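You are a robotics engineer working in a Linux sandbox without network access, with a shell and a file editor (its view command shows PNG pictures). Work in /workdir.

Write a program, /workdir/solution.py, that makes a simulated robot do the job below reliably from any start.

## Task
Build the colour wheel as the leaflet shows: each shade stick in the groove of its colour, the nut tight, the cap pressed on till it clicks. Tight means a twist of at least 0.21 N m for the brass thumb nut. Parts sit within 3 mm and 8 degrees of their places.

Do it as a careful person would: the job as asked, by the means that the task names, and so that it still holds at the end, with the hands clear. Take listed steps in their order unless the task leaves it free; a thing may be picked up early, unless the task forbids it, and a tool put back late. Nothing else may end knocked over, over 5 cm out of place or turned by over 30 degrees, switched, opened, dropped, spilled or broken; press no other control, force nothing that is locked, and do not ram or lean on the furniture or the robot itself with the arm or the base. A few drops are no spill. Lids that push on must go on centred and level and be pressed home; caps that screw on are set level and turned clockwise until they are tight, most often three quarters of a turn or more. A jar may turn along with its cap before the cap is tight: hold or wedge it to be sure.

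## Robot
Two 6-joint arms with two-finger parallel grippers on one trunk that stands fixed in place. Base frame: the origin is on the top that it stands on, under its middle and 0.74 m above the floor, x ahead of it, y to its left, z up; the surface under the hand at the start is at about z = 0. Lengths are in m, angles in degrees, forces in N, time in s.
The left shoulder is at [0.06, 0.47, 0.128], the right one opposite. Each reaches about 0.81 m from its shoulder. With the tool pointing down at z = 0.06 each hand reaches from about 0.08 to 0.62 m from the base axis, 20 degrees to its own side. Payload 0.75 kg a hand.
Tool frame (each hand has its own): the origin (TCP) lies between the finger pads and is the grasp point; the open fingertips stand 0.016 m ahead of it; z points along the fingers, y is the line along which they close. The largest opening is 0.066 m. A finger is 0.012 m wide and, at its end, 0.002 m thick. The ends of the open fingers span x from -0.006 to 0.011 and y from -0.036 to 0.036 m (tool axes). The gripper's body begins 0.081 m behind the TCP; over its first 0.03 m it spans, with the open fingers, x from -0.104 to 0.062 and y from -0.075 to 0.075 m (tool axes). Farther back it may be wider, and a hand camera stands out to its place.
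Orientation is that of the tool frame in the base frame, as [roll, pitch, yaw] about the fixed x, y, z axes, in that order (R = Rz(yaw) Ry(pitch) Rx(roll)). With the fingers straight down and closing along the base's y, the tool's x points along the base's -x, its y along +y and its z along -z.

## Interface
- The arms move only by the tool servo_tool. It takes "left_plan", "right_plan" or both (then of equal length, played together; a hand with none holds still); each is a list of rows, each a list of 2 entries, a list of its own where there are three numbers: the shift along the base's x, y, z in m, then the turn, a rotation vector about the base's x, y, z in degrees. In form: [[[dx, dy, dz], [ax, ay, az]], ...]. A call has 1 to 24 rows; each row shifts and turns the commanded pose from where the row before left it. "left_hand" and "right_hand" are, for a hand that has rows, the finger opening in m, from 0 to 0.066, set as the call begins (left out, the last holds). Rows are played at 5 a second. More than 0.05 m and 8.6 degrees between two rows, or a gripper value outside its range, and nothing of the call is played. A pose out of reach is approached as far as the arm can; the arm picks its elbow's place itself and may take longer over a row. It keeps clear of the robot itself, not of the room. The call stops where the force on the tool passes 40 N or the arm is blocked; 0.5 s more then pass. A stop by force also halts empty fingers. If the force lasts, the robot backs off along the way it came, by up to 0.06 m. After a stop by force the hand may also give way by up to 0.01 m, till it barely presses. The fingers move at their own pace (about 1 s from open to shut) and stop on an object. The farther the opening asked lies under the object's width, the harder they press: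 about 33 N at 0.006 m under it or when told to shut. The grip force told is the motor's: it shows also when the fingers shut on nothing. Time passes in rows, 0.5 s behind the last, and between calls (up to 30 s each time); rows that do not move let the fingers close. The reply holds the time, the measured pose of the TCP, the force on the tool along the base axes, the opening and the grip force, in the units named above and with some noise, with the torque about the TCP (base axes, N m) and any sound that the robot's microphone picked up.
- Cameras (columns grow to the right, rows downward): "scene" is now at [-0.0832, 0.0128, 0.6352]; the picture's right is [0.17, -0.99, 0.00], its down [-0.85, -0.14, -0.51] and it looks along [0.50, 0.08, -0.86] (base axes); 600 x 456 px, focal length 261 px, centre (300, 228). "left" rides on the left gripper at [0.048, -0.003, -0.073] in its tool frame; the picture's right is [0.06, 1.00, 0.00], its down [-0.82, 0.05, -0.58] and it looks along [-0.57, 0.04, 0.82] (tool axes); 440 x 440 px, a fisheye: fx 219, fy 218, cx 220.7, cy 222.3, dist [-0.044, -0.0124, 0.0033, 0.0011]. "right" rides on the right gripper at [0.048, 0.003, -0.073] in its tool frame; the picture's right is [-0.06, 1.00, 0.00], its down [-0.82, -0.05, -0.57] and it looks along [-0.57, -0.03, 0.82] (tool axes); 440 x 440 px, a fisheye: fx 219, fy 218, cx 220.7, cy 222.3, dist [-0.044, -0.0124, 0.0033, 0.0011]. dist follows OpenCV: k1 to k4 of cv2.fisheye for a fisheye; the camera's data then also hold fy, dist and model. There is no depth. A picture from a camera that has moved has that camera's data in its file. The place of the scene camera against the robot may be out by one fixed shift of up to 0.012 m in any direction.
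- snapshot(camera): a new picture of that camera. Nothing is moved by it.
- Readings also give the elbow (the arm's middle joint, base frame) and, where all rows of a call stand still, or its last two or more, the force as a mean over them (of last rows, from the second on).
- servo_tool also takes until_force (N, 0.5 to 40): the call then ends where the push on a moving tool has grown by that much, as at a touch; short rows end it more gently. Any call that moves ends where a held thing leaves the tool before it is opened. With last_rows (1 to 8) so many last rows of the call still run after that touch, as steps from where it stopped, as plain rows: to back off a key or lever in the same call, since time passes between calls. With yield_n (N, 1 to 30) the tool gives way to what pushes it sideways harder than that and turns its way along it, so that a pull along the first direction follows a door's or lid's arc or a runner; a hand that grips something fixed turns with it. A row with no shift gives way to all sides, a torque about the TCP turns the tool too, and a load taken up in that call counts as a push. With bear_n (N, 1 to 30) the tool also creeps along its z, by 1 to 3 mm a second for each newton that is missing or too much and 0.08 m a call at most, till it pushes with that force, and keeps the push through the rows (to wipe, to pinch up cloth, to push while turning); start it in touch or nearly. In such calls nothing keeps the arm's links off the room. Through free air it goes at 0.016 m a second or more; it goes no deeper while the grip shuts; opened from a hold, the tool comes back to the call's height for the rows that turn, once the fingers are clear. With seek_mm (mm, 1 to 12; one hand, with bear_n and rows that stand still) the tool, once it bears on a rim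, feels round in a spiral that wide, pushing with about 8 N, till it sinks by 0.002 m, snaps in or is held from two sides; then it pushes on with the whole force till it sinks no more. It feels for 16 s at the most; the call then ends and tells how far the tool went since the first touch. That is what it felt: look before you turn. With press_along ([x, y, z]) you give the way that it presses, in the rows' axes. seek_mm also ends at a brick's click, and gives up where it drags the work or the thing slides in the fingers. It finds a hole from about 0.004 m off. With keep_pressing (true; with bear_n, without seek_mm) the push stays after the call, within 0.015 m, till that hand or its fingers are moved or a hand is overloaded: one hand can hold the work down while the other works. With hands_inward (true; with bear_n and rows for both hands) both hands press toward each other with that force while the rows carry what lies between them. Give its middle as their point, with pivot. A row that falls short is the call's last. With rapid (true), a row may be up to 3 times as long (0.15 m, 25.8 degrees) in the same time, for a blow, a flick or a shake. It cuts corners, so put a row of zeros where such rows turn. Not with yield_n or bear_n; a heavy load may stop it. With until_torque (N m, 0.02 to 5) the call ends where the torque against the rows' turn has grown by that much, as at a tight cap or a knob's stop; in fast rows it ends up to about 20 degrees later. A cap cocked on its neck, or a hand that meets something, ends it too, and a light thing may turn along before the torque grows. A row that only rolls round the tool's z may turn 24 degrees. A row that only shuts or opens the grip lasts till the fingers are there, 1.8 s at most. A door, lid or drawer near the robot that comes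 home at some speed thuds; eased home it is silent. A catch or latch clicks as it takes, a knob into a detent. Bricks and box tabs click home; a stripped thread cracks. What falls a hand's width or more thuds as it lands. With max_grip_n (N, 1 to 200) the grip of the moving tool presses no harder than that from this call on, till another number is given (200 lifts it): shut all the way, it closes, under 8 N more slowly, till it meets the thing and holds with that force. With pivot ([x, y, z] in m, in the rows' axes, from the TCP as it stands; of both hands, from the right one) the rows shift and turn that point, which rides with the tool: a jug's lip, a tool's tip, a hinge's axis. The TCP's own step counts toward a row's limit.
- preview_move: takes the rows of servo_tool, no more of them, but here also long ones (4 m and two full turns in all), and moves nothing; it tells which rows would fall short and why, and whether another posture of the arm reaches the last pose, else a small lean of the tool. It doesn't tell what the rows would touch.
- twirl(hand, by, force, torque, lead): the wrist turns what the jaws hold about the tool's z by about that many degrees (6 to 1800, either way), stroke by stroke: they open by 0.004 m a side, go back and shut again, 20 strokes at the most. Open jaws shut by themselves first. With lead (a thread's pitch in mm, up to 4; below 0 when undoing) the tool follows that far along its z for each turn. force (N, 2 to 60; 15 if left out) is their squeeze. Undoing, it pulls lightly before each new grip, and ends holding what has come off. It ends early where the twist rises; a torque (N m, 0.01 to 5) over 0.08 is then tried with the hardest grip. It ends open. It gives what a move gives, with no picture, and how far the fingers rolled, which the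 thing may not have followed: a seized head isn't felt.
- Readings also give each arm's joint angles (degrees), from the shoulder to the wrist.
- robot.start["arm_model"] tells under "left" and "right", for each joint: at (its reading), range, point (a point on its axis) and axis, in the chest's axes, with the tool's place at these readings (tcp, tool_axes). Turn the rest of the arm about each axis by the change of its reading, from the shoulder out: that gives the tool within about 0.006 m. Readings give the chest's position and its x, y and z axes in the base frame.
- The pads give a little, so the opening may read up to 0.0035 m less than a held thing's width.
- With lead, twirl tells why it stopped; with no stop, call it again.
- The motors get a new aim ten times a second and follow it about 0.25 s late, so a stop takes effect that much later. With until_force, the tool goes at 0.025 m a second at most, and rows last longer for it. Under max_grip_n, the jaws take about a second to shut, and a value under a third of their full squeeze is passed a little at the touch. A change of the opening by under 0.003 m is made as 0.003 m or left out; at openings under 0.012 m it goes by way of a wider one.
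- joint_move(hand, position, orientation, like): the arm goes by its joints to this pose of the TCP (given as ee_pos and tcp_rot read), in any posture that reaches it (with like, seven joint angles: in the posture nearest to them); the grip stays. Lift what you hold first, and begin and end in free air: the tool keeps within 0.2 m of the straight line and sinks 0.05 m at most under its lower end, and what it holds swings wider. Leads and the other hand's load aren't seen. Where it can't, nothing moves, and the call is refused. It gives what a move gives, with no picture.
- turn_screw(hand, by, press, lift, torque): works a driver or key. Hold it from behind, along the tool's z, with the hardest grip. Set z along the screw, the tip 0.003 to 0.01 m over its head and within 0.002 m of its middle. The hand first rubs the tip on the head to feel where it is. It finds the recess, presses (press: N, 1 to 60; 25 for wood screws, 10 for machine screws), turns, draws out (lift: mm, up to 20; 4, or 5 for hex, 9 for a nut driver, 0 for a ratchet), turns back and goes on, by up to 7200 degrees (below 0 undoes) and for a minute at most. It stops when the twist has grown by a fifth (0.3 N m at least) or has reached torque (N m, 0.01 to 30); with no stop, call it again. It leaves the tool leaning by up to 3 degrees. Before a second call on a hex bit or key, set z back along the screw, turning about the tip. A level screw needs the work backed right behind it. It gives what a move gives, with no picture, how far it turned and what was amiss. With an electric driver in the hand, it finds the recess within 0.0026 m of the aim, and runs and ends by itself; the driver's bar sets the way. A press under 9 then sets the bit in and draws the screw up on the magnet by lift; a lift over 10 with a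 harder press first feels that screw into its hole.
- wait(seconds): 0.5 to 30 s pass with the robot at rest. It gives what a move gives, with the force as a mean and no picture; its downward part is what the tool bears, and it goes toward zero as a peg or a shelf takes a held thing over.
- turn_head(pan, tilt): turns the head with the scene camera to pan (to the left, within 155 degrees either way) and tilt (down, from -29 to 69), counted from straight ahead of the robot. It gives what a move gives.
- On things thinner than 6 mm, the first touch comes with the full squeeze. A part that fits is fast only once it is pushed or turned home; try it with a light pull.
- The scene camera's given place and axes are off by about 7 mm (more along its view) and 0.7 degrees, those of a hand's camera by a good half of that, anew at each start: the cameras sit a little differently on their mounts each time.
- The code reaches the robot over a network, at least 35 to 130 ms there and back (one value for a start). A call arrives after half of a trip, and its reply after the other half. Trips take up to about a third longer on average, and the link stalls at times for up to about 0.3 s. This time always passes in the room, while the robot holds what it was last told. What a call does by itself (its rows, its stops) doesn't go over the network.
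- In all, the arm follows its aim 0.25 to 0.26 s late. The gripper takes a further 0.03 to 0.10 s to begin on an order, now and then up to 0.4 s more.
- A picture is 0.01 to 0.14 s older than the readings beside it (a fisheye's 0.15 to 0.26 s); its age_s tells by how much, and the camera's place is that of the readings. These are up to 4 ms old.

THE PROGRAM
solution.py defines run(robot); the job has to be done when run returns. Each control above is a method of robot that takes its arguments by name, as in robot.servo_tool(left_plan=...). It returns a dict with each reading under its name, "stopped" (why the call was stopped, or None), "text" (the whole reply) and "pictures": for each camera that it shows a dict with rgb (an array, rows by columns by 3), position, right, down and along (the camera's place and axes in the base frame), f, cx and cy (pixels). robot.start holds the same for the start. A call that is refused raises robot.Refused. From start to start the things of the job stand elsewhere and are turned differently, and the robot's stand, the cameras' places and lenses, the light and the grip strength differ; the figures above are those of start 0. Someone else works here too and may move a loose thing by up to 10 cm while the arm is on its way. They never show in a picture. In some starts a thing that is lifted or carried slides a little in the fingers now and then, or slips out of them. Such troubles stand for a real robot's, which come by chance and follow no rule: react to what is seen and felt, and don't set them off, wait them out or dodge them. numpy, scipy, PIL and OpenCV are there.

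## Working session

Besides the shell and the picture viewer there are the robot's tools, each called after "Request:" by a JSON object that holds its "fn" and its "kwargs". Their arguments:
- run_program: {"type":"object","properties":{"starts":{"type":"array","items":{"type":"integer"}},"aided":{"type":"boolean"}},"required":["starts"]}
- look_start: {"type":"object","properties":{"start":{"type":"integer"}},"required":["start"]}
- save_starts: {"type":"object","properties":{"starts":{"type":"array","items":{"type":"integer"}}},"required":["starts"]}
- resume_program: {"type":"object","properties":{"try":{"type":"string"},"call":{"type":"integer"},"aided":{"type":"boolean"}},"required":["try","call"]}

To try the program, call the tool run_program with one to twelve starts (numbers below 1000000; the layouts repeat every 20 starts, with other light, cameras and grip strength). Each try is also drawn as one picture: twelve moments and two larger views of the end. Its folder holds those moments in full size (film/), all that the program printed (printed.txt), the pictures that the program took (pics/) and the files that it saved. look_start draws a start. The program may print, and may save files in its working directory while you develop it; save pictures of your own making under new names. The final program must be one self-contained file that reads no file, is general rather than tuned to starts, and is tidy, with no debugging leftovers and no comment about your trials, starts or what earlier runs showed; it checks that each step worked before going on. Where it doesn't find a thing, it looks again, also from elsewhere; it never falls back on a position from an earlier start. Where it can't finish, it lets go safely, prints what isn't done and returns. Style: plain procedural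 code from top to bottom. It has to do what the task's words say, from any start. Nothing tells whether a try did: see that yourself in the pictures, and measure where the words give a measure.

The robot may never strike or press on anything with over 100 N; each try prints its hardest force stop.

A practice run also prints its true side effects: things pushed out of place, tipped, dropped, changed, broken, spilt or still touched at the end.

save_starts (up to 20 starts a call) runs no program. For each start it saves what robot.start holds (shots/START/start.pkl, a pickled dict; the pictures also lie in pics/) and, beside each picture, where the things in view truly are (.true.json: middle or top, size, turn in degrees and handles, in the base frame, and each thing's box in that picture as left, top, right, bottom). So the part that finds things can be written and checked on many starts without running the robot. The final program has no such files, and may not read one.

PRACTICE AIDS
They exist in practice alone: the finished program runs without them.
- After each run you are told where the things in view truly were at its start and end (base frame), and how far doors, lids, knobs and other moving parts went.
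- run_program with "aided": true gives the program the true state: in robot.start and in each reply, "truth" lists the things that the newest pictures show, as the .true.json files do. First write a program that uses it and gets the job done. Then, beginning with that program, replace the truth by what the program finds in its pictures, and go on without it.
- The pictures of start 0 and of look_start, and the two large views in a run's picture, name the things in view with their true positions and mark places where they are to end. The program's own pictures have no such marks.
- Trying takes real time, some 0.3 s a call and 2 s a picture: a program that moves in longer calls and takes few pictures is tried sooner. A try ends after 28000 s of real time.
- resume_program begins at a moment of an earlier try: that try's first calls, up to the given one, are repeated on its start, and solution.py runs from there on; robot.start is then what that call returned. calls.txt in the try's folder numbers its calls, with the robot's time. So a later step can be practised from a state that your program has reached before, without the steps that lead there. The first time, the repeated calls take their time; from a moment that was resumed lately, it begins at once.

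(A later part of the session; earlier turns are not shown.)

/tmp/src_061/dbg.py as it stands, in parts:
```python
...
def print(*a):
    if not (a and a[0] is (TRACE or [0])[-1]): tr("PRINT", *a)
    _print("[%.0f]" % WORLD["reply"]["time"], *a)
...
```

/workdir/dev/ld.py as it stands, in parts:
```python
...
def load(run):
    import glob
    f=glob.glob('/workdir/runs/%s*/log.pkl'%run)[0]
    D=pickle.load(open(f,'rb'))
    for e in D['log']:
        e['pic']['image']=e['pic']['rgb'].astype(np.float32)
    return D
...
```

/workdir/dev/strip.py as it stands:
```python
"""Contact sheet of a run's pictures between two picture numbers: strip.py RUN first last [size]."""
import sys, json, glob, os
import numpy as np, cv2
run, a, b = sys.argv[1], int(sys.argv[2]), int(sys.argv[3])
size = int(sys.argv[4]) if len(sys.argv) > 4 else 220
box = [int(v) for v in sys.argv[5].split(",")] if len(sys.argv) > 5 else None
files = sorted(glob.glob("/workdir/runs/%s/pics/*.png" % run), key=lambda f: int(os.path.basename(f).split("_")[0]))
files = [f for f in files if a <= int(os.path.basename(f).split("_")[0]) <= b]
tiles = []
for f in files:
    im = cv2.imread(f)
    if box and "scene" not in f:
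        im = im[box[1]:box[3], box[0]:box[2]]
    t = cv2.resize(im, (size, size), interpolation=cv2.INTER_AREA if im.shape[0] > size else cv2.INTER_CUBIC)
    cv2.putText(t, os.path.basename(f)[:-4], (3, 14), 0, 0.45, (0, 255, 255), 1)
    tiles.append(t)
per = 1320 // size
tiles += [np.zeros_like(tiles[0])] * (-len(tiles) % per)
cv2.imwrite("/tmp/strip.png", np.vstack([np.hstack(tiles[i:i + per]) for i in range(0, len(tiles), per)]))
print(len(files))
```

View /tmp/strip.png

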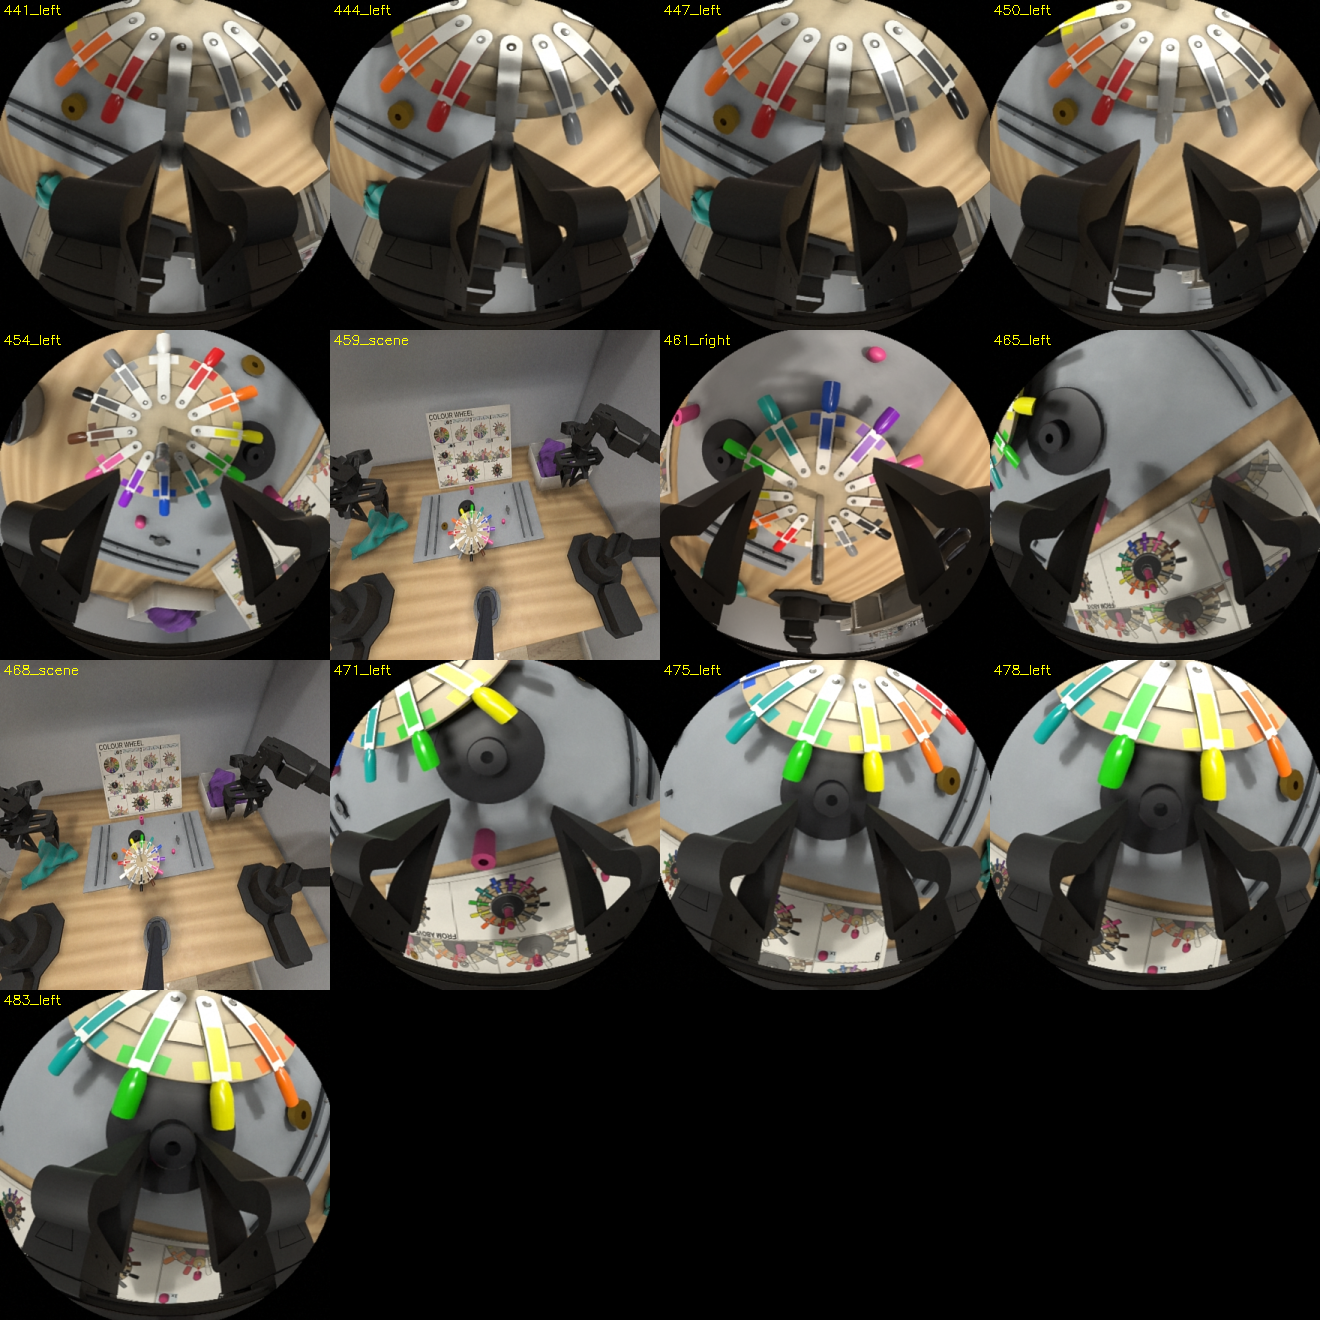

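View /workdir/runs/062_start407/film.png

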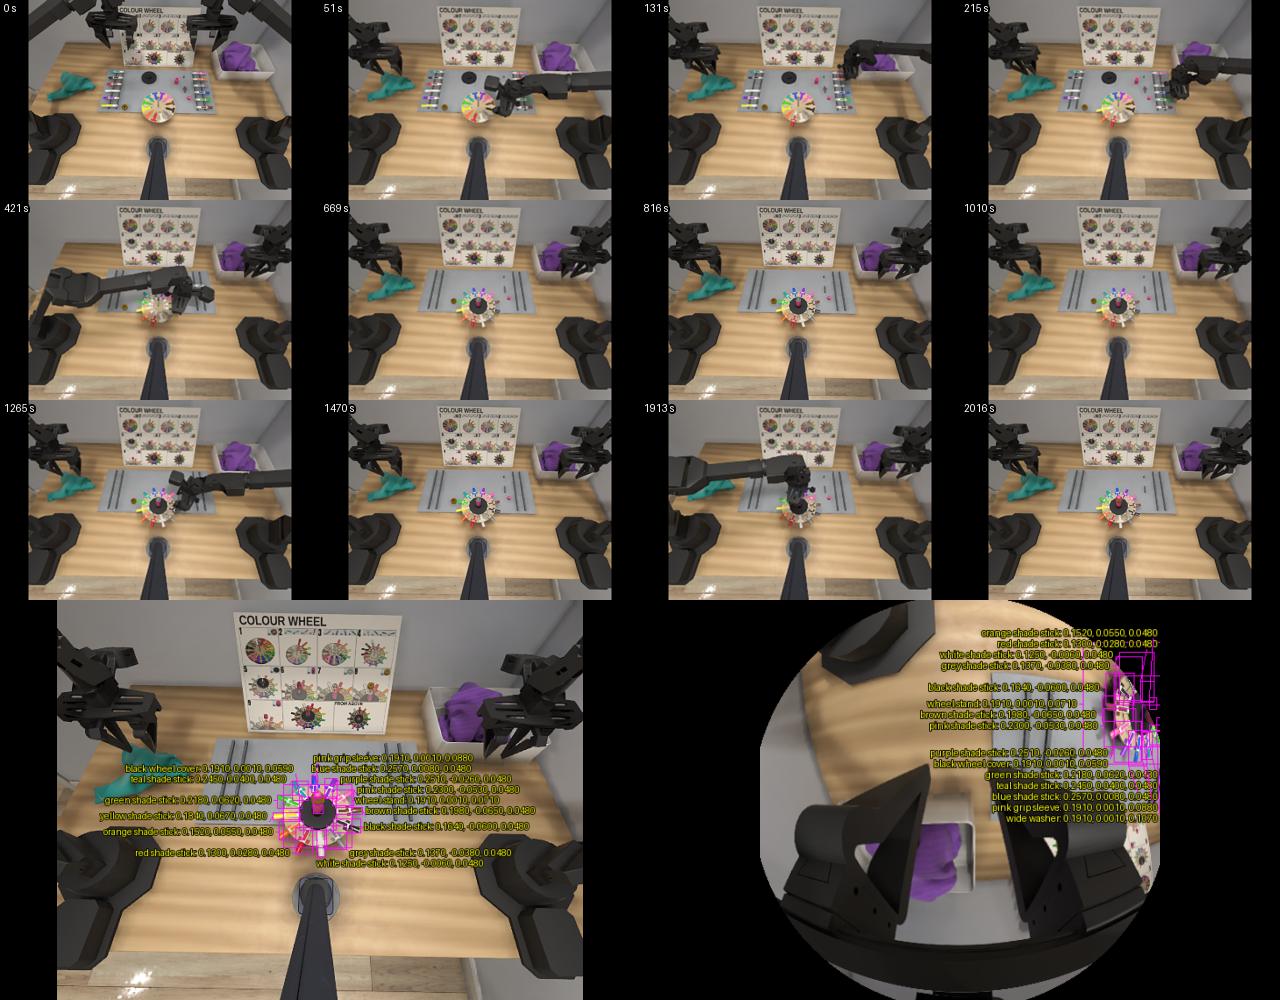

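```bash
cd /workdir && cat src/l_search.py; ls runs/062_start407/pics | grep png | sort -n | awk -F_ '$1>640' | tr '\n' ' '
```

```text
# ---------------------------------------------------------------- searching

# Places on the mat, from its middle, that the hands look down on when the head does not see a part.
SURVEY = ((0, 0.17), (0, -0.17), (-0.13, 0.08), (-0.13, -0.08), (0.1, 0.1), (0.1, -0.1), (-0.05, 0.31), (-0.05, -0.31))
# A line of sight of the hand's camera, in the tool frame, that passes clear of the fingers.
SIGHT = unit([-0.2, 0, 1])


def look_down(point, nearest, slant=0):
    """A picture of a point from above or at a slant, from no nearer than this, by the hand that gets there most easily."""
    points, views = obstacles(), []
    for hand in HANDS:
        for turn in np.arange(-150, 151, 30) * DEG:
            for lean in (-10, 0, 15, 30):
                axes = tool_axes(bearing(point - ARMS[hand]["shoulder"]) + turn, lean * DEG)
                for distance in np.arange(nearest, 0.29, 0.03):
                    view = frame(axes, point - axes @ (distance * SIGHT + ARMS[hand]["mount"][:3, 3]))
                    q = posture(hand, shifted(view, UP * 0.02), 3 * DEG)
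                    if q is not None and clearance(view, hand_boxes(0.066), points) > 0.018:
                        cost = abs(turn) / 2 + 30 * distance + abs(lean - slant) / 20 + max(0, 1.1 - q[2]) * 3
                        views.append((cost + doubt(), hand, view))
                        break
    if not views:
        raise Trouble("no hand gets a view")
    _, hand, view = min(views, key=lambda entry: entry[0])
    travel(hand, view, 0.066)
    return look(hand)


def guesses(picture, name):
    """The poses on the table or the wheel at which a picture may show a part, the likeliest first."""
    if name in SHAPES:
        found = [entry for on_wheel in (False, True) for entry in spot_round(picture, name, on_wheel) if entry[0] > 0.15 + 0.2 * on_wheel]
    else:
        found = [(score, pose) for height in (MAT_TOP + STICK_THICK, RACK_TOP, WHEEL_TOP + 0.004)
                 for score, pose in spot_sticks(picture, [name], height, np.arange(0, 360, 12) * DEG)[name]
                 if score > 0.35 and not taken(name, pose) and not off_limits(apply(pose, [[0, 0, 0], NAIL])).any()]
    return [pose for _, pose in sorted(found, key=lambda entry: -entry[0])][:6]


def inspect(name, guess):
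    """Looks closely at a place where a part may be, and notes its pose if it is there."""
    # Only a slanting view shows whether the nut's collar points up.
    picture = look_down(apply(guess, outline(name).mean(0)), 0.13, 30 * (name == "nut"))
    if name in COLOURS:
        poses = (see_stick(picture, name, pose, 30 if pose is guess else 8) for pose in [guess] + guesses(picture, name))
        pose = next((pose for pose in poses if pose is not None and shows_colour(picture, pose, name) and not taken(name, pose)), None)
    else:
        pose, share = see_round_anyhow(picture, name, guess)
        middle = apply(pose, outline(name).mean(0))
        if share < 0.55 or not shows_paint(picture, pose, name) or masked(picture, name, middle, 0.006, 0) or behind_wheel(picture, middle):
            pose = None
    if pose is not None:
        WORLD["places"][name] = flattened(pose)
    return pose is not None


def locate(name):
    """Finds a part where it last was, or else by the head's camera, or else by the hands' cameras over the wheel and the table."""
    if name in WORLD["places"] and inspect(name, WORLD["places"][name]):
        return
    WORLD["places"].pop(name, None)
    tried = []
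    for spot in [None, WORLD["wheel"][:3, 3]] + [apply(WORLD["mat"], [x, y, 0]) for x, y in SURVEY]:
        picture = look_over() if spot is None else look_down(spot, 0.23 - spot[2])
        for guess in [pose for pose in guesses(picture, name) if all(np.linalg.norm(handle(name, pose) - at) > 0.012 for at in tried)][:3]:
            if inspect(name, guess):
                return
            tried.append(handle(name, guess))
    raise Trouble("the %s is not to be found" % title(name))
641_left.png 643_left.png 646_left.png 648_left.png 651_left.png 655_left.png 659_left.png 664_right.png 667_left.png 670_right.png 673_right.png 677_left.png 680_left.png 684_left.png 687_right.png 689_right.png 693_left.png 695_left.png 699_left.png 703_left.png 708_right.png 713_left.png 716_left.png 719_right.png 721_right.png 723_right.png 727_left.png 729_left.png 732_left.png 736_left.png 740_left.png 744_right.png 746_right.png 748_right.png 751_right.png 757_scene.png 759_left.png 761_scene.png 765_right.png 771_left.png 776_right.png 780_left.png 783_left.png 788_right.png 792_left.png 794_left.png 796_left.png 798_left.png 801_right.png 803_right.png 806_right.png 809_right.png 812_right.png 815_left.png 818_left.png 821_left.png 824_right.png 826_right.png 829_left.png 831_left.png 834_left.png 836_left.png 841_right.png 845_left.png 848_left.png 852_right.png 856_left.png 861_right.png 864_right.png 867_left.png 869_left.png 873_left.png 877_left.png 881_right.png 884_right.png 888_right.png 892_right.png 897_scene.png 899_left.png 901_scene.png 905_right.png 908_right.png 911_left.png 914_right.png 917_left.png 919_left.png 922_left.png 925_left.png 928_left.png 931_left.png 934_left.png 937_right.png 939_right.png 941_right.png 943_right.png 946_left.png 950_right.png 954_right.png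 958_right.png 961_right.png 965_left.png 970_left.png 973_left.png 975_left.png 977_left.png 980_left.png 984_left.png 987_left.png 992_left.png 996_left.png 997_left.png 1008_left.png 1011_left.png 1016_left.png 1018_left.png 1032_left.png 1045_left.png 1058_left.png 1073_left.png 1086_left.png 1099_left.png 1112_left.png 1123_left.png 1142_left.png 1159_left.png 1176_left.png 1181_right.png 1183_right.png 1186_right.png 1191_right.png 1194_right.png 1195_right.png 1198_right.png 1201_right.png 1213_right.png 
```

```bash
cd /workdir && python3 dev/strip.py 062_start407 596 690 220; grep -n "" runs/062_start407/calls.txt | sed -n 690,712p | tr '\n' ';'; cat src/f_round.py
```

```text
27
690:690 1102.0 s snapshot;691:691 1106.1 s servo_tool;692:692 1106.2 s snapshot;693:693 1110.0 s servo_tool;694:694 1110.1 s snapshot;695:695 1115.8 s servo_tool;696:696 1117.1 s servo_tool;697:697 1117.2 s snapshot;698:698 1120.4 s joint_move;699:699 1121.2 s joint_move;700:700 1122.5 s servo_tool;701:701 1125.7 s servo_tool;702:702 1125.8 s snapshot;703:703 1130.3 s servo_tool;704:704 1130.4 s snapshot;705:705 1134.1 s servo_tool;706:706 1134.2 s snapshot;707:707 1140.2 s servo_tool;708:708 1141.2 s servo_tool;709:709 1142.6 s servo_tool;710:710 1142.6 s snapshot;711:711 1146.3 s servo_tool;712:712 1151.7 s servo_tool;

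# ---------------------------------------------------------------- seeing round parts

# Radius and height of the rims of each round part, from its foot up; its frame lies in the middle of its foot.
SHAPES = {
    "cover": ((0.044, 0), (0.044, 0.006), (0.014, 0.006), (0.014, 0.022)),
    "sleeve": ((0.011, 0), (0.011, 0.036)),
    "washer": ((0.011, 0), (0.011, 0.002)),
    "nut": ((0.008, 0), (0.008, 0.005), (0.01465, 0.005), (0.01465, 0.015)),
    "cap": ((0.0089, 0), (0.0089, 0.0118), (0.0079, 0.0154), (0.005, 0.0182), (0.001, 0.0195))}
BORE = 0.0043
# Tilts at which a round part may lean or lie, and how much better than upright such a fit has to be.
TILTS = {"cover": ((12, 0.1),), "sleeve": ((20, 0.15), (55, 0.1), (90, 0.1)), "washer": ((20, 0.2),),
         "nut": ((20, 0.15), (90, 0.08), (180, -0.04)), "cap": ((30, 0.2), (102, 0.1), (114, 0.1))}
PAINTS = {"cover": (40, 40, 42), "sleeve": (190, 50, 105), "washer": (120, 118, 112), "nut": (150, 115, 35), "cap": (190, 50, 105)}


def height_of(name):
    return SHAPES[name][-1][1]


def round_edges(name, eye):
    """Points on the outline and the creases of a round part as seen from a point of its frame, and the edges' directions."""
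    rims = np.array(SHAPES[name])
    profile = np.vstack([[0, rims[0, 1]], rims, [0, rims[-1, 1]]])
    normals = unit(np.diff(profile, axis=0)[:, ::-1] * [1, -1])
    far, side = np.hypot(*eye[:2]), bearing(eye)
    points, along = [], []
    circles = [(radius, height, normals[[k, k + 1]]) for k, (radius, height) in enumerate(rims)]
    circles += [(BORE, 0, normals[[0, 0]])] + [(BORE, rims[-1, 1], normals[[-1, -1]])] * (name != "cap")
    for radius, height, sides in circles:
        for angle in side + (np.arange(0, 1, 1 / int(12 + 1100 * radius)) + 0.01) * 2 * np.pi:
            faces = sides @ unit([far * np.cos(angle - side) - radius, eye[2] - height]) > 0.05
            if faces.sum() == 1 or (faces.all() and (radius == BORE or sides[0] @ sides[1] < 0.5)):
                points.append(radius * level(angle) + UP * height)
                along.append(level(angle + np.pi / 2))
    for low, high, (outward, upward) in zip(rims, rims[1:], normals[1:]):
        cosine = (low[0] * outward - upward * (eye[2] - low[1])) / (far * outward + 1e-9)
        count = int(np.linalg.norm(high - low) * far / np.linalg.norm(eye) / 0.0015)
        for angle in side + np.arccos(cosine) * np.array([1, -1]) if abs(cosine) < 1 else ():
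            for radius, height in low + (high - low) * (np.arange(count)[:, None] + 0.5) / count:
                points.append(radius * level(angle) + UP * height)
                along.append(unit((high - low)[0] * level(angle) + UP * (high - low)[1]))
    points = np.array(points)
    share = (rims[:, 1] - points[:, 2:]) / (eye[2] - points[:, 2:])
    crossing = np.linalg.norm(points[:, None, :2] + share[..., None] * (eye - points)[:, None, :2], axis=2)
    shown = ~((share > 0.001) & (crossing < rims[:, 0] - 0.0003)).any(1)
    return points[shown], np.array(along)[shown]


def behind_fingers(picture, points):
    """Which points, given in the camera's frame, a finger hides."""
    mount = ARMS[picture["hand"]]["mount"]
    eye, sight = mount[:3, 3], points @ mount[:3, :3].T
    share = np.minimum((0.017 - eye[2]) / np.maximum(sight[:, 2], 1e-6), (eye[0] + 0.012) / np.maximum(-sight[:, 0], 1e-6))
    last = eye + np.minimum(share, 1)[:, None] * sight
    return (last[:, 0] < 0.014) & (np.abs(last[:, 1]) > picture["opening"] / 2 + 0.001)


def seen_edges(picture, name, pose):
    """The visible edge points of a round part at a pose in the camera's frame, their pixels and normals."""
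    points, along = round_edges(name, inverse(pose)[:3, 3])
    uv = project(picture, apply(pose, points))
    tangent = unit(project(picture, apply(pose, points + 1e-4 * along)) - uv)
    keep = in_view(picture, uv) & ~behind_fingers(picture, apply(pose, points))
    return points[keep], uv[keep], tangent[keep] @ [[0, -1], [1, 0]]


def edge_strength(picture, uv, normal):
    """How sharply the colour changes across these pixels along the normals, rather than along the edge."""
    if "slopes" not in picture:
        logs = np.log(cv2.GaussianBlur(picture["image"], (0, 0), 0.8) + 25)
        logs = 1.5 * logs - 0.5 * logs.mean(2, keepdims=True)
        dx, dy = cv2.Sobel(logs, -1, 1, 0) / 8, cv2.Sobel(logs, -1, 0, 1) / 8
        picture["slopes"] = np.dstack([(dx * dx).mean(2), (dx * dy).mean(2), (dy * dy).mean(2)])
    xx, xy, yy = np.moveaxis(sample(picture["slopes"], uv), -1, 0)
    across = xx * normal[..., 0] ** 2 + 2 * xy * normal[..., 0] * normal[..., 1] + yy * normal[..., 1] ** 2
    return np.sqrt(np.maximum(across, 0)) - np.sqrt(np.maximum(xx + yy - across, 0))


def fit_round(picture, name, pose, prior, spread):
    """Fits a round part's edges, in the camera's frame; returns its pose and the share of the edges that was found."""
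    share = 0
    for reach, scale in ((3, 2), (2.5, 1.5), (2, 1), (1.5, 0.7), (1.5, 0.5)):
        points, uv, normal = seen_edges(picture, name, pose)
        if len(points) < 15:
            return pose, 0
        offsets = np.arange(-reach, reach + 0.01, 0.25)
        strength = edge_strength(picture, uv[:, None] + offsets[:, None] * normal[:, None], normal[:, None])
        best = np.argmax(strength * np.exp(-0.3 * (offsets / reach) ** 2), 1)
        good = (strength[np.arange(len(uv)), best] > 0.008) & (best > 0) & (best < len(offsets) - 1)
        uv = sharpen_edges(picture, uv, normal, offsets[best], 1.6)
        pose, miss, _ = fit_edges(picture, pose, points[good], uv[good], normal[good], scale, prior, spread)
        share = (np.abs(miss) < 0.7).sum() / len(points)
    return pose, share


def see_round(picture, name, pose, reach, depth=0.002, tilt=0.01):
    """Finds a round part within reach pixels of where it is expected; returns its pose and how well it fits."""
    camera = picture["pose"]
    prior = inverse(camera) @ pose
    _, uv, normal = seen_edges(picture, name, prior)
    if len(uv) < 15:
        return pose, 0
    steps = np.arange(-reach, reach + 0.1, 1.0)
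    shifts = np.stack(np.meshgrid(steps, steps), -1)
    scores = np.tanh(edge_strength(picture, uv + shifts[:, :, None], normal) / 0.025).mean(2)
    fits = []
    for cell in peaks(scores, 3, 3):
        sight = rays(picture, uv.mean(0) + np.array([[0, 0], shifts[cell]])) @ camera[:3, :3].T
        drop = apply(pose, UP * height_of(name) / 2)[2] - camera[2, 3]
        guess = inverse(camera) @ shifted(pose, drop * (sight[1] / sight[1, 2] - sight[0] / sight[0, 2]))
        fits.append(fit_round(picture, name, guess, guess, [0.004, 0.004, depth, tilt, tilt, 0.001]))
    found, share = max(fits, key=lambda fit: fit[1])
    return camera @ found, share


def shows_paint(picture, pose, name):
    """Whether a round part has about the hue that it should, in light or shade; metal may also glare."""
    spots = ring(SHAPES[name][-1][0] * 0.7, height_of(name), 12) * [1, 1, 1 if pose[2, 2] > 0.9 else 0.5]
    seen = sample(picture["image"], pixels(picture, apply(pose, spots)))
    lit = seen * np.clip(sum(PAINTS[name]) / (seen.sum(1, keepdims=True) + 1), 1, 3)
    glaring = (seen[:, :2].min(1) > 195) & (name in ("nut", "washer"))
    return np.mean((np.linalg.norm(tint(lit) - tint(PAINTS[name]), axis=1) < 0.2) | glaring) >= 0.5


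def opening_seen(picture, pose, name):
    """1 where the bore in a pink part's foot should be in view and is, -1 where it should be and is not, else 0."""
    if name == "nut" or unit(apply(inverse(pose), picture["pose"][:3, 3]))[2] > -0.12:
        return 0
    bore, around = (np.median(sample(picture["image"], pixels(picture, apply(pose, ring(radius, 0, 12)))).sum(1)) for radius in (0.0015, 0.0068))
    return 1 if bore < 0.85 * around else -1


def see_round_anyhow(picture, name, pose):
    """Finds a round part that may stand, lean or lie about where it is expected; returns its pose and how well it fits."""
    centre, middle = apply(pose, UP * height_of(name) / 2), frame(None, -UP * height_of(name) / 2)
    floor = max(lowest(name, pose), floor_at(centre))
    best = see_round(picture, name, frame(None, np.r_[centre[:2], floor]), 36)
    for tilt, doubtful in TILTS[name] if best[1] < 0.9 else ():
        for heading in np.arange(0, 360, 30 if tilt < 180 else 360) * DEG:
            guess = resting(name, frame(turn_z(heading) @ rotation([0, tilt * DEG, 0]), centre) @ middle, floor)
            found, share = see_round(picture, name, guess, *(24, 0.004, 0.15) if tilt < 180 else (36,))
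            best = max(best, (found, share - doubtful + 0.2 * opening_seen(picture, found, name)), key=lambda fit: fit[1])
    return best
```

View /tmp/strip.png

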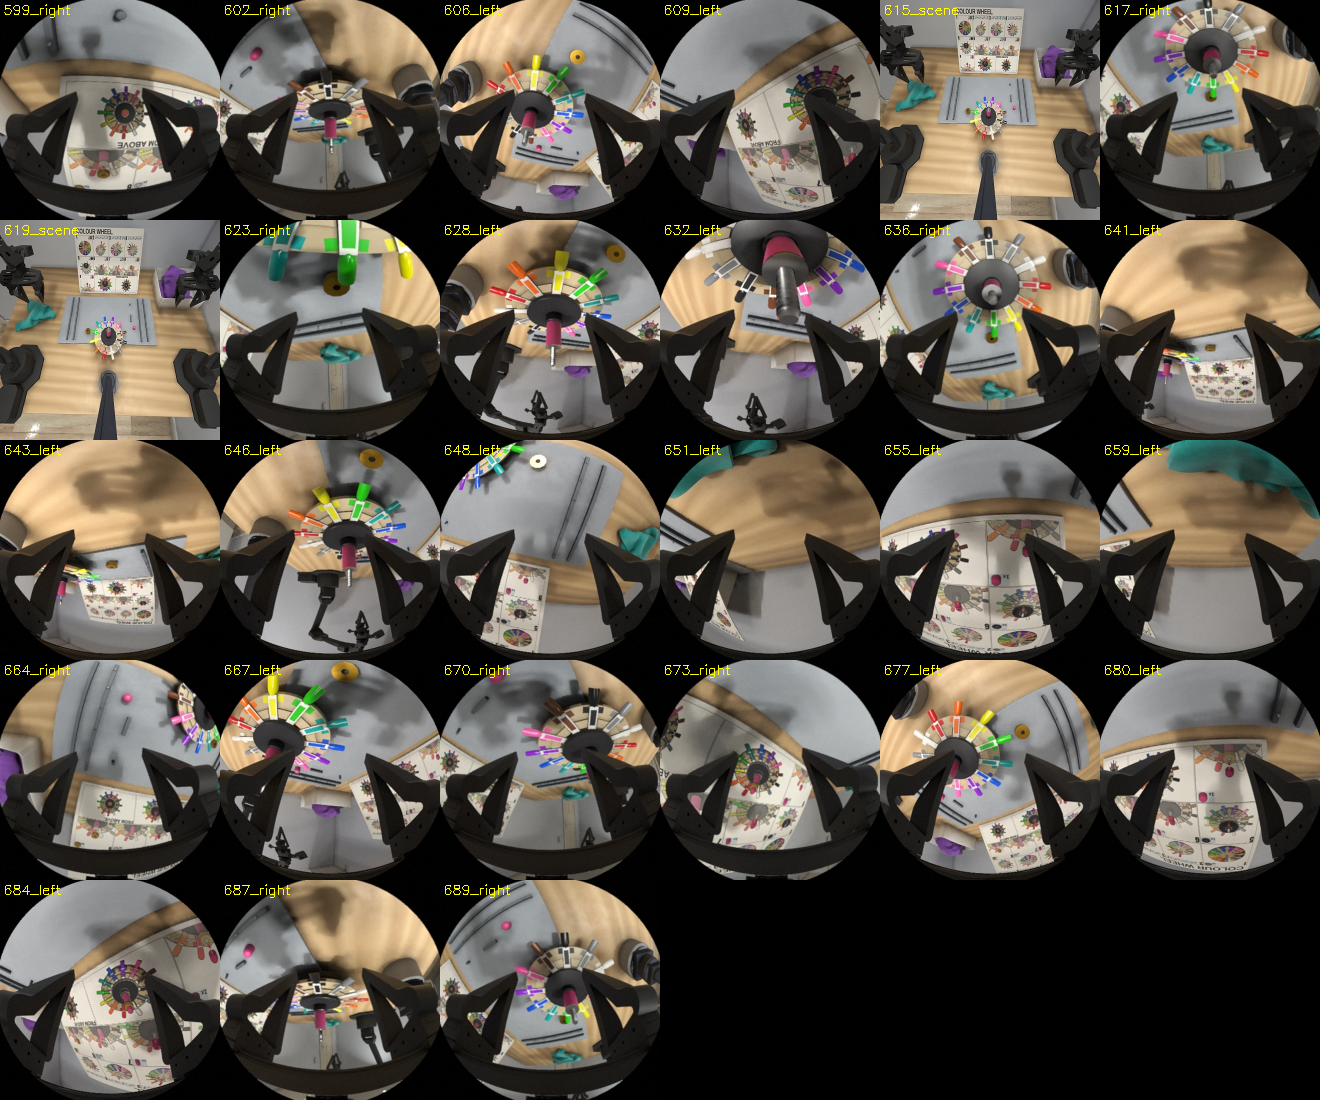

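```bash
cd /workdir && python3 dev/strip.py 062_start407 555 616 220; sed -n 520,572p runs/062_start407/calls.txt | tr '\n' ';'; cat src/i_find.py
```

```text
17
520 705.9 s servo_tool;521 709.1 s servo_tool;522 710.5 s servo_tool;523 710.5 s snapshot;524 713.9 s servo_tool;525 717.8 s servo_tool;526 719.2 s servo_tool;527 719.2 s snapshot;528 722.5 s servo_tool;529 724.1 s servo_tool;530 725.4 s servo_tool;531 725.5 s snapshot;532 728.7 s servo_tool;533 731.7 s servo_tool;534 734.3 s servo_tool;535 734.4 s snapshot;536 737.4 s servo_tool;537 737.4 s snapshot;538 741.6 s servo_tool;539 741.6 s snapshot;540 746.3 s servo_tool;541 746.3 s snapshot;542 752.8 s servo_tool;543 755.6 s servo_tool;544 755.6 s snapshot;545 759.0 s servo_tool;546 762.6 s servo_tool;547 762.7 s snapshot;548 768.8 s servo_tool;549 772.1 s servo_tool;550 773.5 s servo_tool;551 773.5 s snapshot;552 777.5 s servo_tool;553 780.9 s servo_tool;554 780.9 s snapshot;555 786.8 s servo_tool;556 790.0 s servo_tool;557 790.0 s snapshot;558 793.2 s servo_tool;559 794.6 s servo_tool;560 794.7 s snapshot;561 801.1 s servo_tool;562 803.3 s servo_tool;563 804.0 s joint_move;564 804.8 s joint_move;565 807.2 s servo_tool;566 807.3 s snapshot;567 812.1 s servo_tool;568 812.1 s snapshot;569 816.1 s servo_tool;570 816.1 s snapshot;571 822.2 s servo_tool;572 823.0 s servo_tool;

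# ---------------------------------------------------------------- finding things on the table

TABLE = np.array([0.28, 0.0, 0.0])
TABLE_HALF = (0.3, 0.48)
RACK_TOP = 0.02


def spot_mat(picture):
    """The pose of the grey mat's middle."""
    cell = 0.003
    flat, points = plan_view(picture, frame(None, TABLE + UP * 0.004), 0.4, 0.54, cell)
    grey = tint(flat)[..., 1]
    grey = np.clip(grey, *np.percentile(grey, [35, 80]))
    x, y = np.meshgrid(np.arange(-66, 67) * cell, np.arange(-114, 115) * cell, indexing="ij")
    best = (-np.inf, None)
    for yaw in np.arange(-12, 12.1, 1.0) * DEG:
        depth = np.minimum(MAT_HALF[0] - np.abs(x * np.cos(yaw) + y * np.sin(yaw)), MAT_HALF[1] - np.abs(y * np.cos(yaw) - x * np.sin(yaw)))
        border = np.clip(depth / cell, -1, 1) * (np.abs(depth) < 0.016)
        scores = cv2.filter2D(grey - grey.mean(), -1, (border - border.mean()).astype(np.float32))
        if scores.max() > best[0]:
            best = (scores.max(), frame(turn_z(yaw), points.reshape(-1, 3)[scores.argmax()] * [1, 1, 0]))
    return best[1]


def off_limits(points):
    """Which points lie where the leaflet, the basket or the robot's feet are."""
    local = apply(inverse(WORLD["mat"]), points)
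    barred = (local[..., 0] > MAT_HALF[0] + 0.035) | ((local[..., 0] > 0.05) & (local[..., 1] < -MAT_HALF[1] - 0.04))
    for foot, radius in [(ARMS[hand]["shoulder"], 0.15) for hand in HANDS] + [(np.zeros(3), 0.05)]:
        barred |= np.linalg.norm((points - foot)[..., :2], axis=-1) < radius
    return barred


def behind_wheel(picture, points):
    """Which points the wheel hides from the camera."""
    eye, wheel = picture["pose"][:3, 3], WORLD["wheel"][:3, 3]
    sight = eye + (points - eye) * ((eye[2] - wheel[2]) / (eye[2] - points[..., 2:]))
    return (np.linalg.norm(sight - wheel, axis=-1) < 0.082) & (points[..., 2] < wheel[2] - 0.01)


def unexplained(picture, points):
    """Which points are well in view, not hidden by the wheel and not off limits."""
    eye = picture["pose"][:3, 3]
    steep = np.linalg.norm((points - eye)[..., :2], axis=-1) < 1.5 * eye[2]
    return in_view(picture, pixels(picture, points)) & steep & ~behind_wheel(picture, points) & ~off_limits(points)


def other_parts(name):
    """The known poses of all parts but this one, loose or in place."""
    poses = dict(WORLD["places"], **{other: WORLD["wheel"] @ seat(other) for other in WORLD["built"]})
    return {other: pose for other, pose in poses.items() if other != name}


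def masked(picture, name, points, margin, depth):
    """Which points the camera sees within a margin of another known part that lies at most this deep below them."""
    eye = picture["pose"][:3, 3]
    others = np.vstack([apply(pose, outline(other)) for other, pose in other_parts(name).items()] + [eye + UP])
    others = others[others[:, 2] > points[..., 2].min() - depth]
    apart = cKDTree(unit(others - eye)).query(unit(points - eye), distance_upper_bound=0.15)[0]
    return apart * np.linalg.norm(points - eye, axis=-1) < margin


def peaks(scores, count, apart):
    """Indices of the highest scores that lie some cells apart."""
    scores, found = scores.copy(), []
    for _ in range(count):
        row, column = np.unravel_index(scores.argmax(), scores.shape)
        found.append((row, column))
        scores[max(0, row - apart):row + apart + 1, max(0, column - apart):column + apart + 1] = -1
    return found


def spot_sticks(picture, colours, height, headings):
    """For each colour the likeliest poses of a stick at this height, with their scores."""
    cell, half = 0.002, 24
    flat, points = plan_view(picture, frame(None, TABLE + UP * height), *TABLE_HALF, cell)
    flat, allowed = tone(flat), unexplained(picture, points)
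    fine = np.arange(-2 * half - 0.5, 2 * half + 1) * cell / 2
    x, y = np.meshgrid(fine, fine, indexing="ij")
    scores = np.empty((len(colours), len(headings)) + flat.shape[:2], np.float32)
    for k, heading in enumerate(headings):
        along, across = x * np.cos(heading) + y * np.sin(heading), y * np.cos(heading) - x * np.sin(heading)
        window = ((np.abs(along) < 0.046) & (np.abs(across) < 0.013))[::2, ::2].astype(np.float32)
        window /= window.sum()
        variance = (cv2.filter2D(flat ** 2, -1, window) - cv2.filter2D(flat, -1, window) ** 2).sum(2)
        for c, colour in enumerate(colours):
            paint = cv2.resize(stick_paint(colour, along + 0.033, across).astype(np.float32), window.shape, interpolation=cv2.INTER_AREA)
            paint = tone(cv2.GaussianBlur(paint, (0, 0), 1.0))
            paint -= np.tensordot(window, paint, 2)
            power = (window[..., None] * paint ** 2).sum()
            product = sum(cv2.filter2D(flat[..., i], -1, window * paint[..., i]) for i in range(3))
            scores[c, k] = product / np.sqrt(power * (np.maximum(variance, 0) + 0.15 * power)) * allowed
    return {colour: [(scores[c, :, i, j].max(), frame(turn_z(headings[scores[c, :, i, j].argmax()]), points[i, j]) @ frame(None, [-0.033, 0, 0]))
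                     for i, j in peaks(scores[c].max(0), 6, 10)] for c, colour in enumerate(colours)}


def ring_mean(image, inner, outer, cell):
    """The mean of a plan view over a ring round each cell."""
    steps = np.arange(-int(outer / cell) - 1, int(outer / cell) + 2) * cell
    radius = np.hypot(*np.meshgrid(steps, steps))
    weights = np.clip((outer - radius) / cell + 0.5, 0, 1) * np.clip((radius - inner) / cell + 0.5 + (inner == 0), 0, 1)
    return cv2.filter2D(image, -1, (weights / weights.sum()).astype(np.float32))


def spot_round(picture, name, on_wheel=False):
    """The likeliest places of a round part on the table or on the wheel, with their scores, leaving out those of the other parts."""
    cell = 0.0015
    height = {"cover": 0.006, "sleeve": 0.025, "washer": 0.008, "nut": 0.013, "cap": 0.011}[name]
    flat, points = plan_view(picture, frame(None, TABLE + UP * (height + (WHEEL_TOP if on_wheel else 0.005))), *TABLE_HALF, cell)
    allowed = unexplained(picture, points)
    on_mat = np.all(np.abs(apply(inverse(WORLD["mat"]), points)[..., :2]) < MAT_HALF - 0.02, 2)
    if (allowed & on_mat).any():
        flat = flat * (np.array([140, 144, 150], np.float32) / np.median(flat[allowed & on_mat] + 1, 0))
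    hue, light = tint(flat), np.log(flat.sum(2) + 40)
    if name == "cover":
        dark = np.clip((np.median(light) - light - 0.4) / 0.5, 0, 1) * (np.linalg.norm(hue[..., :2], axis=2) < 0.17)
        scores = ring_mean(dark, 0, 0.04, cell) - 1.5 * ring_mean(dark, 0.049, 0.058, cell)
    elif name == "nut":
        yellow = np.clip(-hue[..., 1] - 1.5 * np.maximum(0, np.abs(hue[..., 0] - 0.09) - 0.07), 0, 0.4)
        face = ring_mean(light, 0.007, 0.012, cell)
        glint = np.clip(face - ring_mean(light, 0.019, 0.025, cell) - 0.1, 0, 0.3) * (face - ring_mean(light, 0, 0.003, cell) > 0.15)
        scores = 6 * (ring_mean(yellow, 0.005, 0.013, cell) - ring_mean(yellow, 0.019, 0.025, cell)) + 5 * glint
        scores += 1.5 * np.minimum(face - ring_mean(light, 0, 0.003, cell), 0.4)
        scores *= np.clip(ring_mean(yellow, 0.005, 0.013, cell) / 0.08, 0, 1)
    elif name == "washer":
        inside, outside = ring_mean(light, 0.005, 0.01, cell), ring_mean(light, 0.014, 0.019, cell)
        rough = np.sqrt(np.maximum(ring_mean(light ** 2, 0.005, 0.01, cell) - inside ** 2, 0))
        rough += np.sqrt(np.maximum(ring_mean(light ** 2, 0.014, 0.019, cell) - outside ** 2, 0))
        scores = np.abs(inside - outside) / (rough + 0.1) * np.clip(2 - 20 * np.linalg.norm(ring_mean(hue, 0.005, 0.01, cell)[..., :2], axis=2), 0, 1)
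    else:
        pink = np.clip((hue[..., 0] - 0.1) / 0.15, 0, 1) * np.clip((0.5 * hue[..., 0] + hue[..., 1] + 0.03) / 0.08, 0, 1) * (hue[..., 1] < 0.15)
        pink = pink.astype(np.float32)
        scores = ring_mean(pink, 0, 0.016, cell) if name == "sleeve" else ring_mean(pink, 0, 0.007, cell) - 2 * ring_mean(pink, 0.015, 0.021, cell)
    allowed &= (over_wheel(points) == on_wheel) & ~masked(picture, name, points, 0.01, 0 if on_wheel else 0.03)
    scores = scores * allowed * (np.where(on_mat, 1, 0.4) if name == "washer" else 1)
    return [(scores[cell], frame(None, np.r_[points[cell][:2], floor_at(points[cell])])) for cell in peaks(scores, 4, 15)]
```

View /tmp/strip.png

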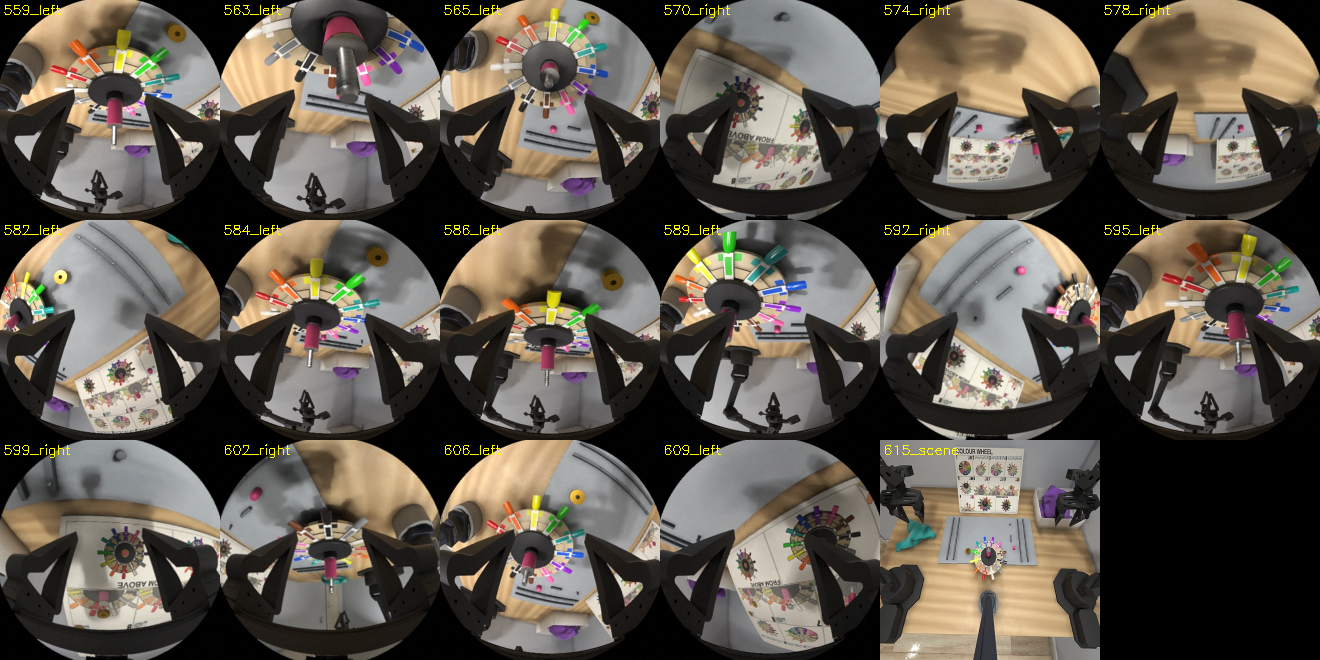

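```bash
cd /workdir && cp solution.py backup/solution_061.py && cat > solution.py <<'EOF'
def run(robot):
    print(robot.start["text"])
    for pan, tilt in ((-30, 50), (-75, 45), (-120, 45)):
        robot.turn_head(pan=pan, tilt=tilt)
        robot.snapshot(camera="scene")
    robot.snapshot(camera="right")
EOF
```

```text
(no output)
```

Request:
{"fn": "resume_program", "kwargs": {"try": "062_start407", "call": 562}}

```text
start 407: the program ran to its end; ended at 808 s after 7 calls; force stops 0; side effects: none; picture: runs/063_start407/film.png
truly, at the start (base frame, m): wheel stand middle [0.193, 0.003, 0.071], turned 75.0 degrees; red shade stick middle [0.337, 0.25, 0.019], turned 90.0 degrees; orange shade stick middle [0.381, -0.229, 0.019], turned -90.0 degrees; yellow shade stick middle [0.205, 0.25, 0.019], turned 90.0 degrees; green shade stick middle [0.249, -0.229, 0.019], turned -90.0 degrees; teal shade stick middle [0.425, 0.25, 0.019], turned 90.0 degrees; blue shade stick middle [0.293, -0.229, 0.019], turned -90.0 degrees; purple shade stick middle [0.249, 0.25, 0.019], turned 90.0 degrees; pink shade stick middle [0.425, -0.229, 0.019], turned -90.0 degrees; brown shade stick middle [0.205, -0.229, 0.019], turned -90.0 degrees; black shade stick middle [0.381, 0.25, 0.019], turned 90.0 degrees; grey shade stick middle [0.337, -0.229, 0.019], turned -90.0 degrees; white shade stick middle [0.293, 0.25, 0.019], turned 90.0 degrees; black wheel cover middle [0.392, 0.061, 0.019], turned 30.0 degrees; pink grip sleeve middle [0.361, -0.095, 0.026], turned 68.0 degrees; wide washer middle [0.315, -0.14, 0.017], turned -90.0 degrees
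truly, at the end (base frame, m): wheel stand middle [0.193, 0.003, 0.071], turned 75.0 degrees; red shade stick middle [0.128, 0.021, 0.048], turned 165.0 degrees; orange shade stick middle [0.146, 0.05, 0.048], turned 135.0 degrees; yellow shade stick middle [0.176, 0.068, 0.048], turned 104.0 degrees; green shade stick middle [0.21, 0.068, 0.048], turned 75.0 degrees; teal shade stick middle [0.24, 0.051, 0.048], turned 45.0 degrees; blue shade stick middle [0.257, 0.02, 0.048], turned 15.0 degrees; purple shade stick middle [0.257, -0.014, 0.048], turned -15.0 degrees; pink shade stick middle [0.24, -0.044, 0.048], turned -45.0 degrees; brown shade stick middle [0.21, -0.062, 0.048], turned -75.0 degrees; black shade stick middle [0.176, -0.062, 0.048], turned -104.0 degrees; grey shade stick middle [0.146, -0.044, 0.048], turned -135.0 degrees; white shade stick middle [0.129, -0.014, 0.048], turned -165.0 degrees; black wheel cover middle [0.193, 0.003, 0.06], turned -46.0 degrees; pink grip sleeve middle [0.193, 0.003, 0.088], turned 83.0 degrees; wide washer middle [0.193, 0.003, 0.107], turned -17.0 degrees
time: 803.3
left_ee_pos: [0.2389, 0.3365, 0.2283]
left_tcp_rot: [-177.1, -1.5, -176.1]
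left_force: [-0.5, -2.0, -0.1]
left_wrist_torque: [0.05, -0.01, 0.08]
left_gripper_width: 0.066
left_grip_force: 0.0
left_joint angles: [33.8, -26.2, 0.0, 115.4, 3.2, 90.2, 37.8]
left_elbow: [-0.006, 0.514, 0.4241]
right_ee_pos: [0.1685, -0.2642, 0.1625]
right_tcp_rot: [175.2, 13.9, -139.5]
right_force: [-1.7, -3.7, -6.5]
right_wrist_torque: [0.13, -0.19, 0.08]
right_gripper_width: 0.066
right_grip_force: 0.2
right_joint angles: [62.9, -32.8, 0.0, 133.7, -0.9, 64.5, 22.1]
right_elbow: [0.0088, -0.57, 0.4118]
right joints allow a turn about the tool's z of: [150.0, -190.0]
the right upper arm leant on something, up to 27 N
chest position: [-0.0, -0.0002, 0.128]
chest axes: [[1.0, 0.0001, 0.0], [-0.0001, 1.0, -0.0001], [0.0, 0.0001, 1.0]]
head pan, tilt: [1.4, 60.8]
stops so far: 1
stopped in row 8 (right hand): the arm was blocked (upper arm on something outside); the commanded pose is now the measured one
```

```bash
cd /workdir && cp backup/solution_061.py solution.py && md5sum solution.py && ls runs | tail -1 && ls runs/$(ls runs | tail -1)/pics | tail -12
```

```text
cc6b689e97d91389498e957af9e86435  solution.py
063_start407
615_scene.json
615_scene.png
617_scene.json
617_scene.png
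619_scene.json
619_scene.png
620_right.json
620_right.png
```

```bash
cd /workdir && python3 -c "
import cv2,numpy as np
ims=[cv2.imread('runs/063_start407/pics/%d_scene.png'%k) for k in (617,619)]
cv2.imwrite('/tmp/o.png',np.hstack(ims))"; ls runs/063_start407/pics | grep scene.png | tr '\n' ' '
```

```text
615_scene.png 617_scene.png 619_scene.png 
```

View /tmp/o.png

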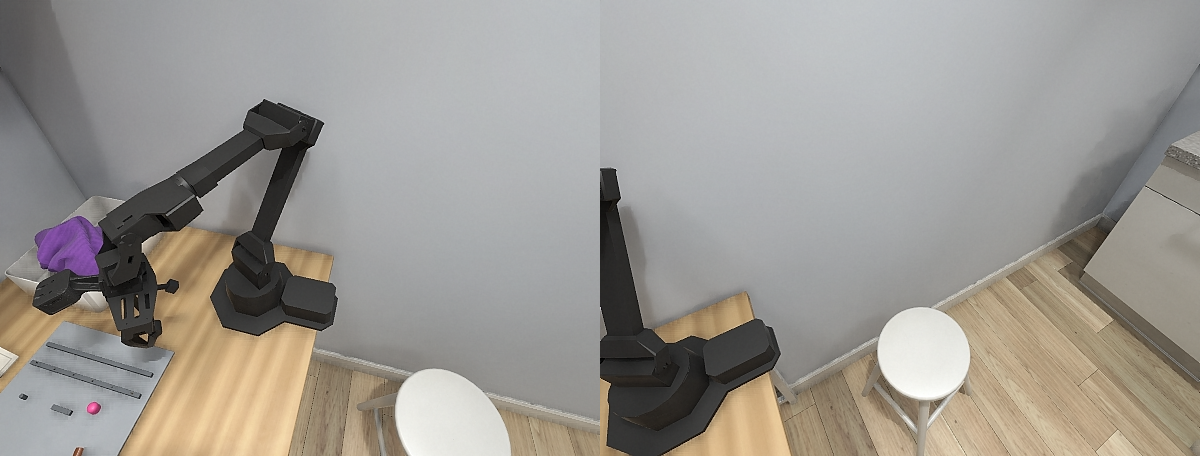

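```bash
cd /workdir && cat > dev/elbow.py <<'EOF'
import glob, pickle, sys, numpy as np
sys.path.insert(0, "/workdir/dev")
for f in sorted(glob.glob("runs/0[34][0-9]_start*/log.pkl")):
    if f[5:8] not in ("039", "040", "041"): continue
    d = pickle.load(open(f, "rb"))
    w, a = pickle.loads(d["state"])
    out = {"left": [], "right": []}
    for e in d["log"]:
        if e["camera"] in out: out[e["camera"]].append(e["pic"]["q"])
    for s in d["steps"]: out[s[0]].append(s[4])
    txt = ""
    for h in out:
        q = np.array(out[h]); r = 0.306 * np.sin(q[:, 1] + 0.197)
        o = -r * np.sin(q[:, 0]); k = o.argmax()
        txt += " %s out %.3f (x %.3f)" % (h, o.max(), 0.06 + r[k] * np.cos(q[k, 0]))
    m = w["mat"]
    print(f[5:18], "mat", m[:2, 3].round(3), round(np.degrees(np.arctan2(m[1, 0], m[0, 0]))), txt)
EOF
python3 dev/elbow.py; grep -l "leant\|blocked" runs/*/trace.txt runs/*/printed.txt 2>/dev/null; grep -h "leant" runs/*/trace.txt | cut -c1-220 | sort | uniq | head -20
```

```text
runs/009_start0/printed.txt
runs/062_start407/printed.txt
runs/063_start407/printed.txt
```

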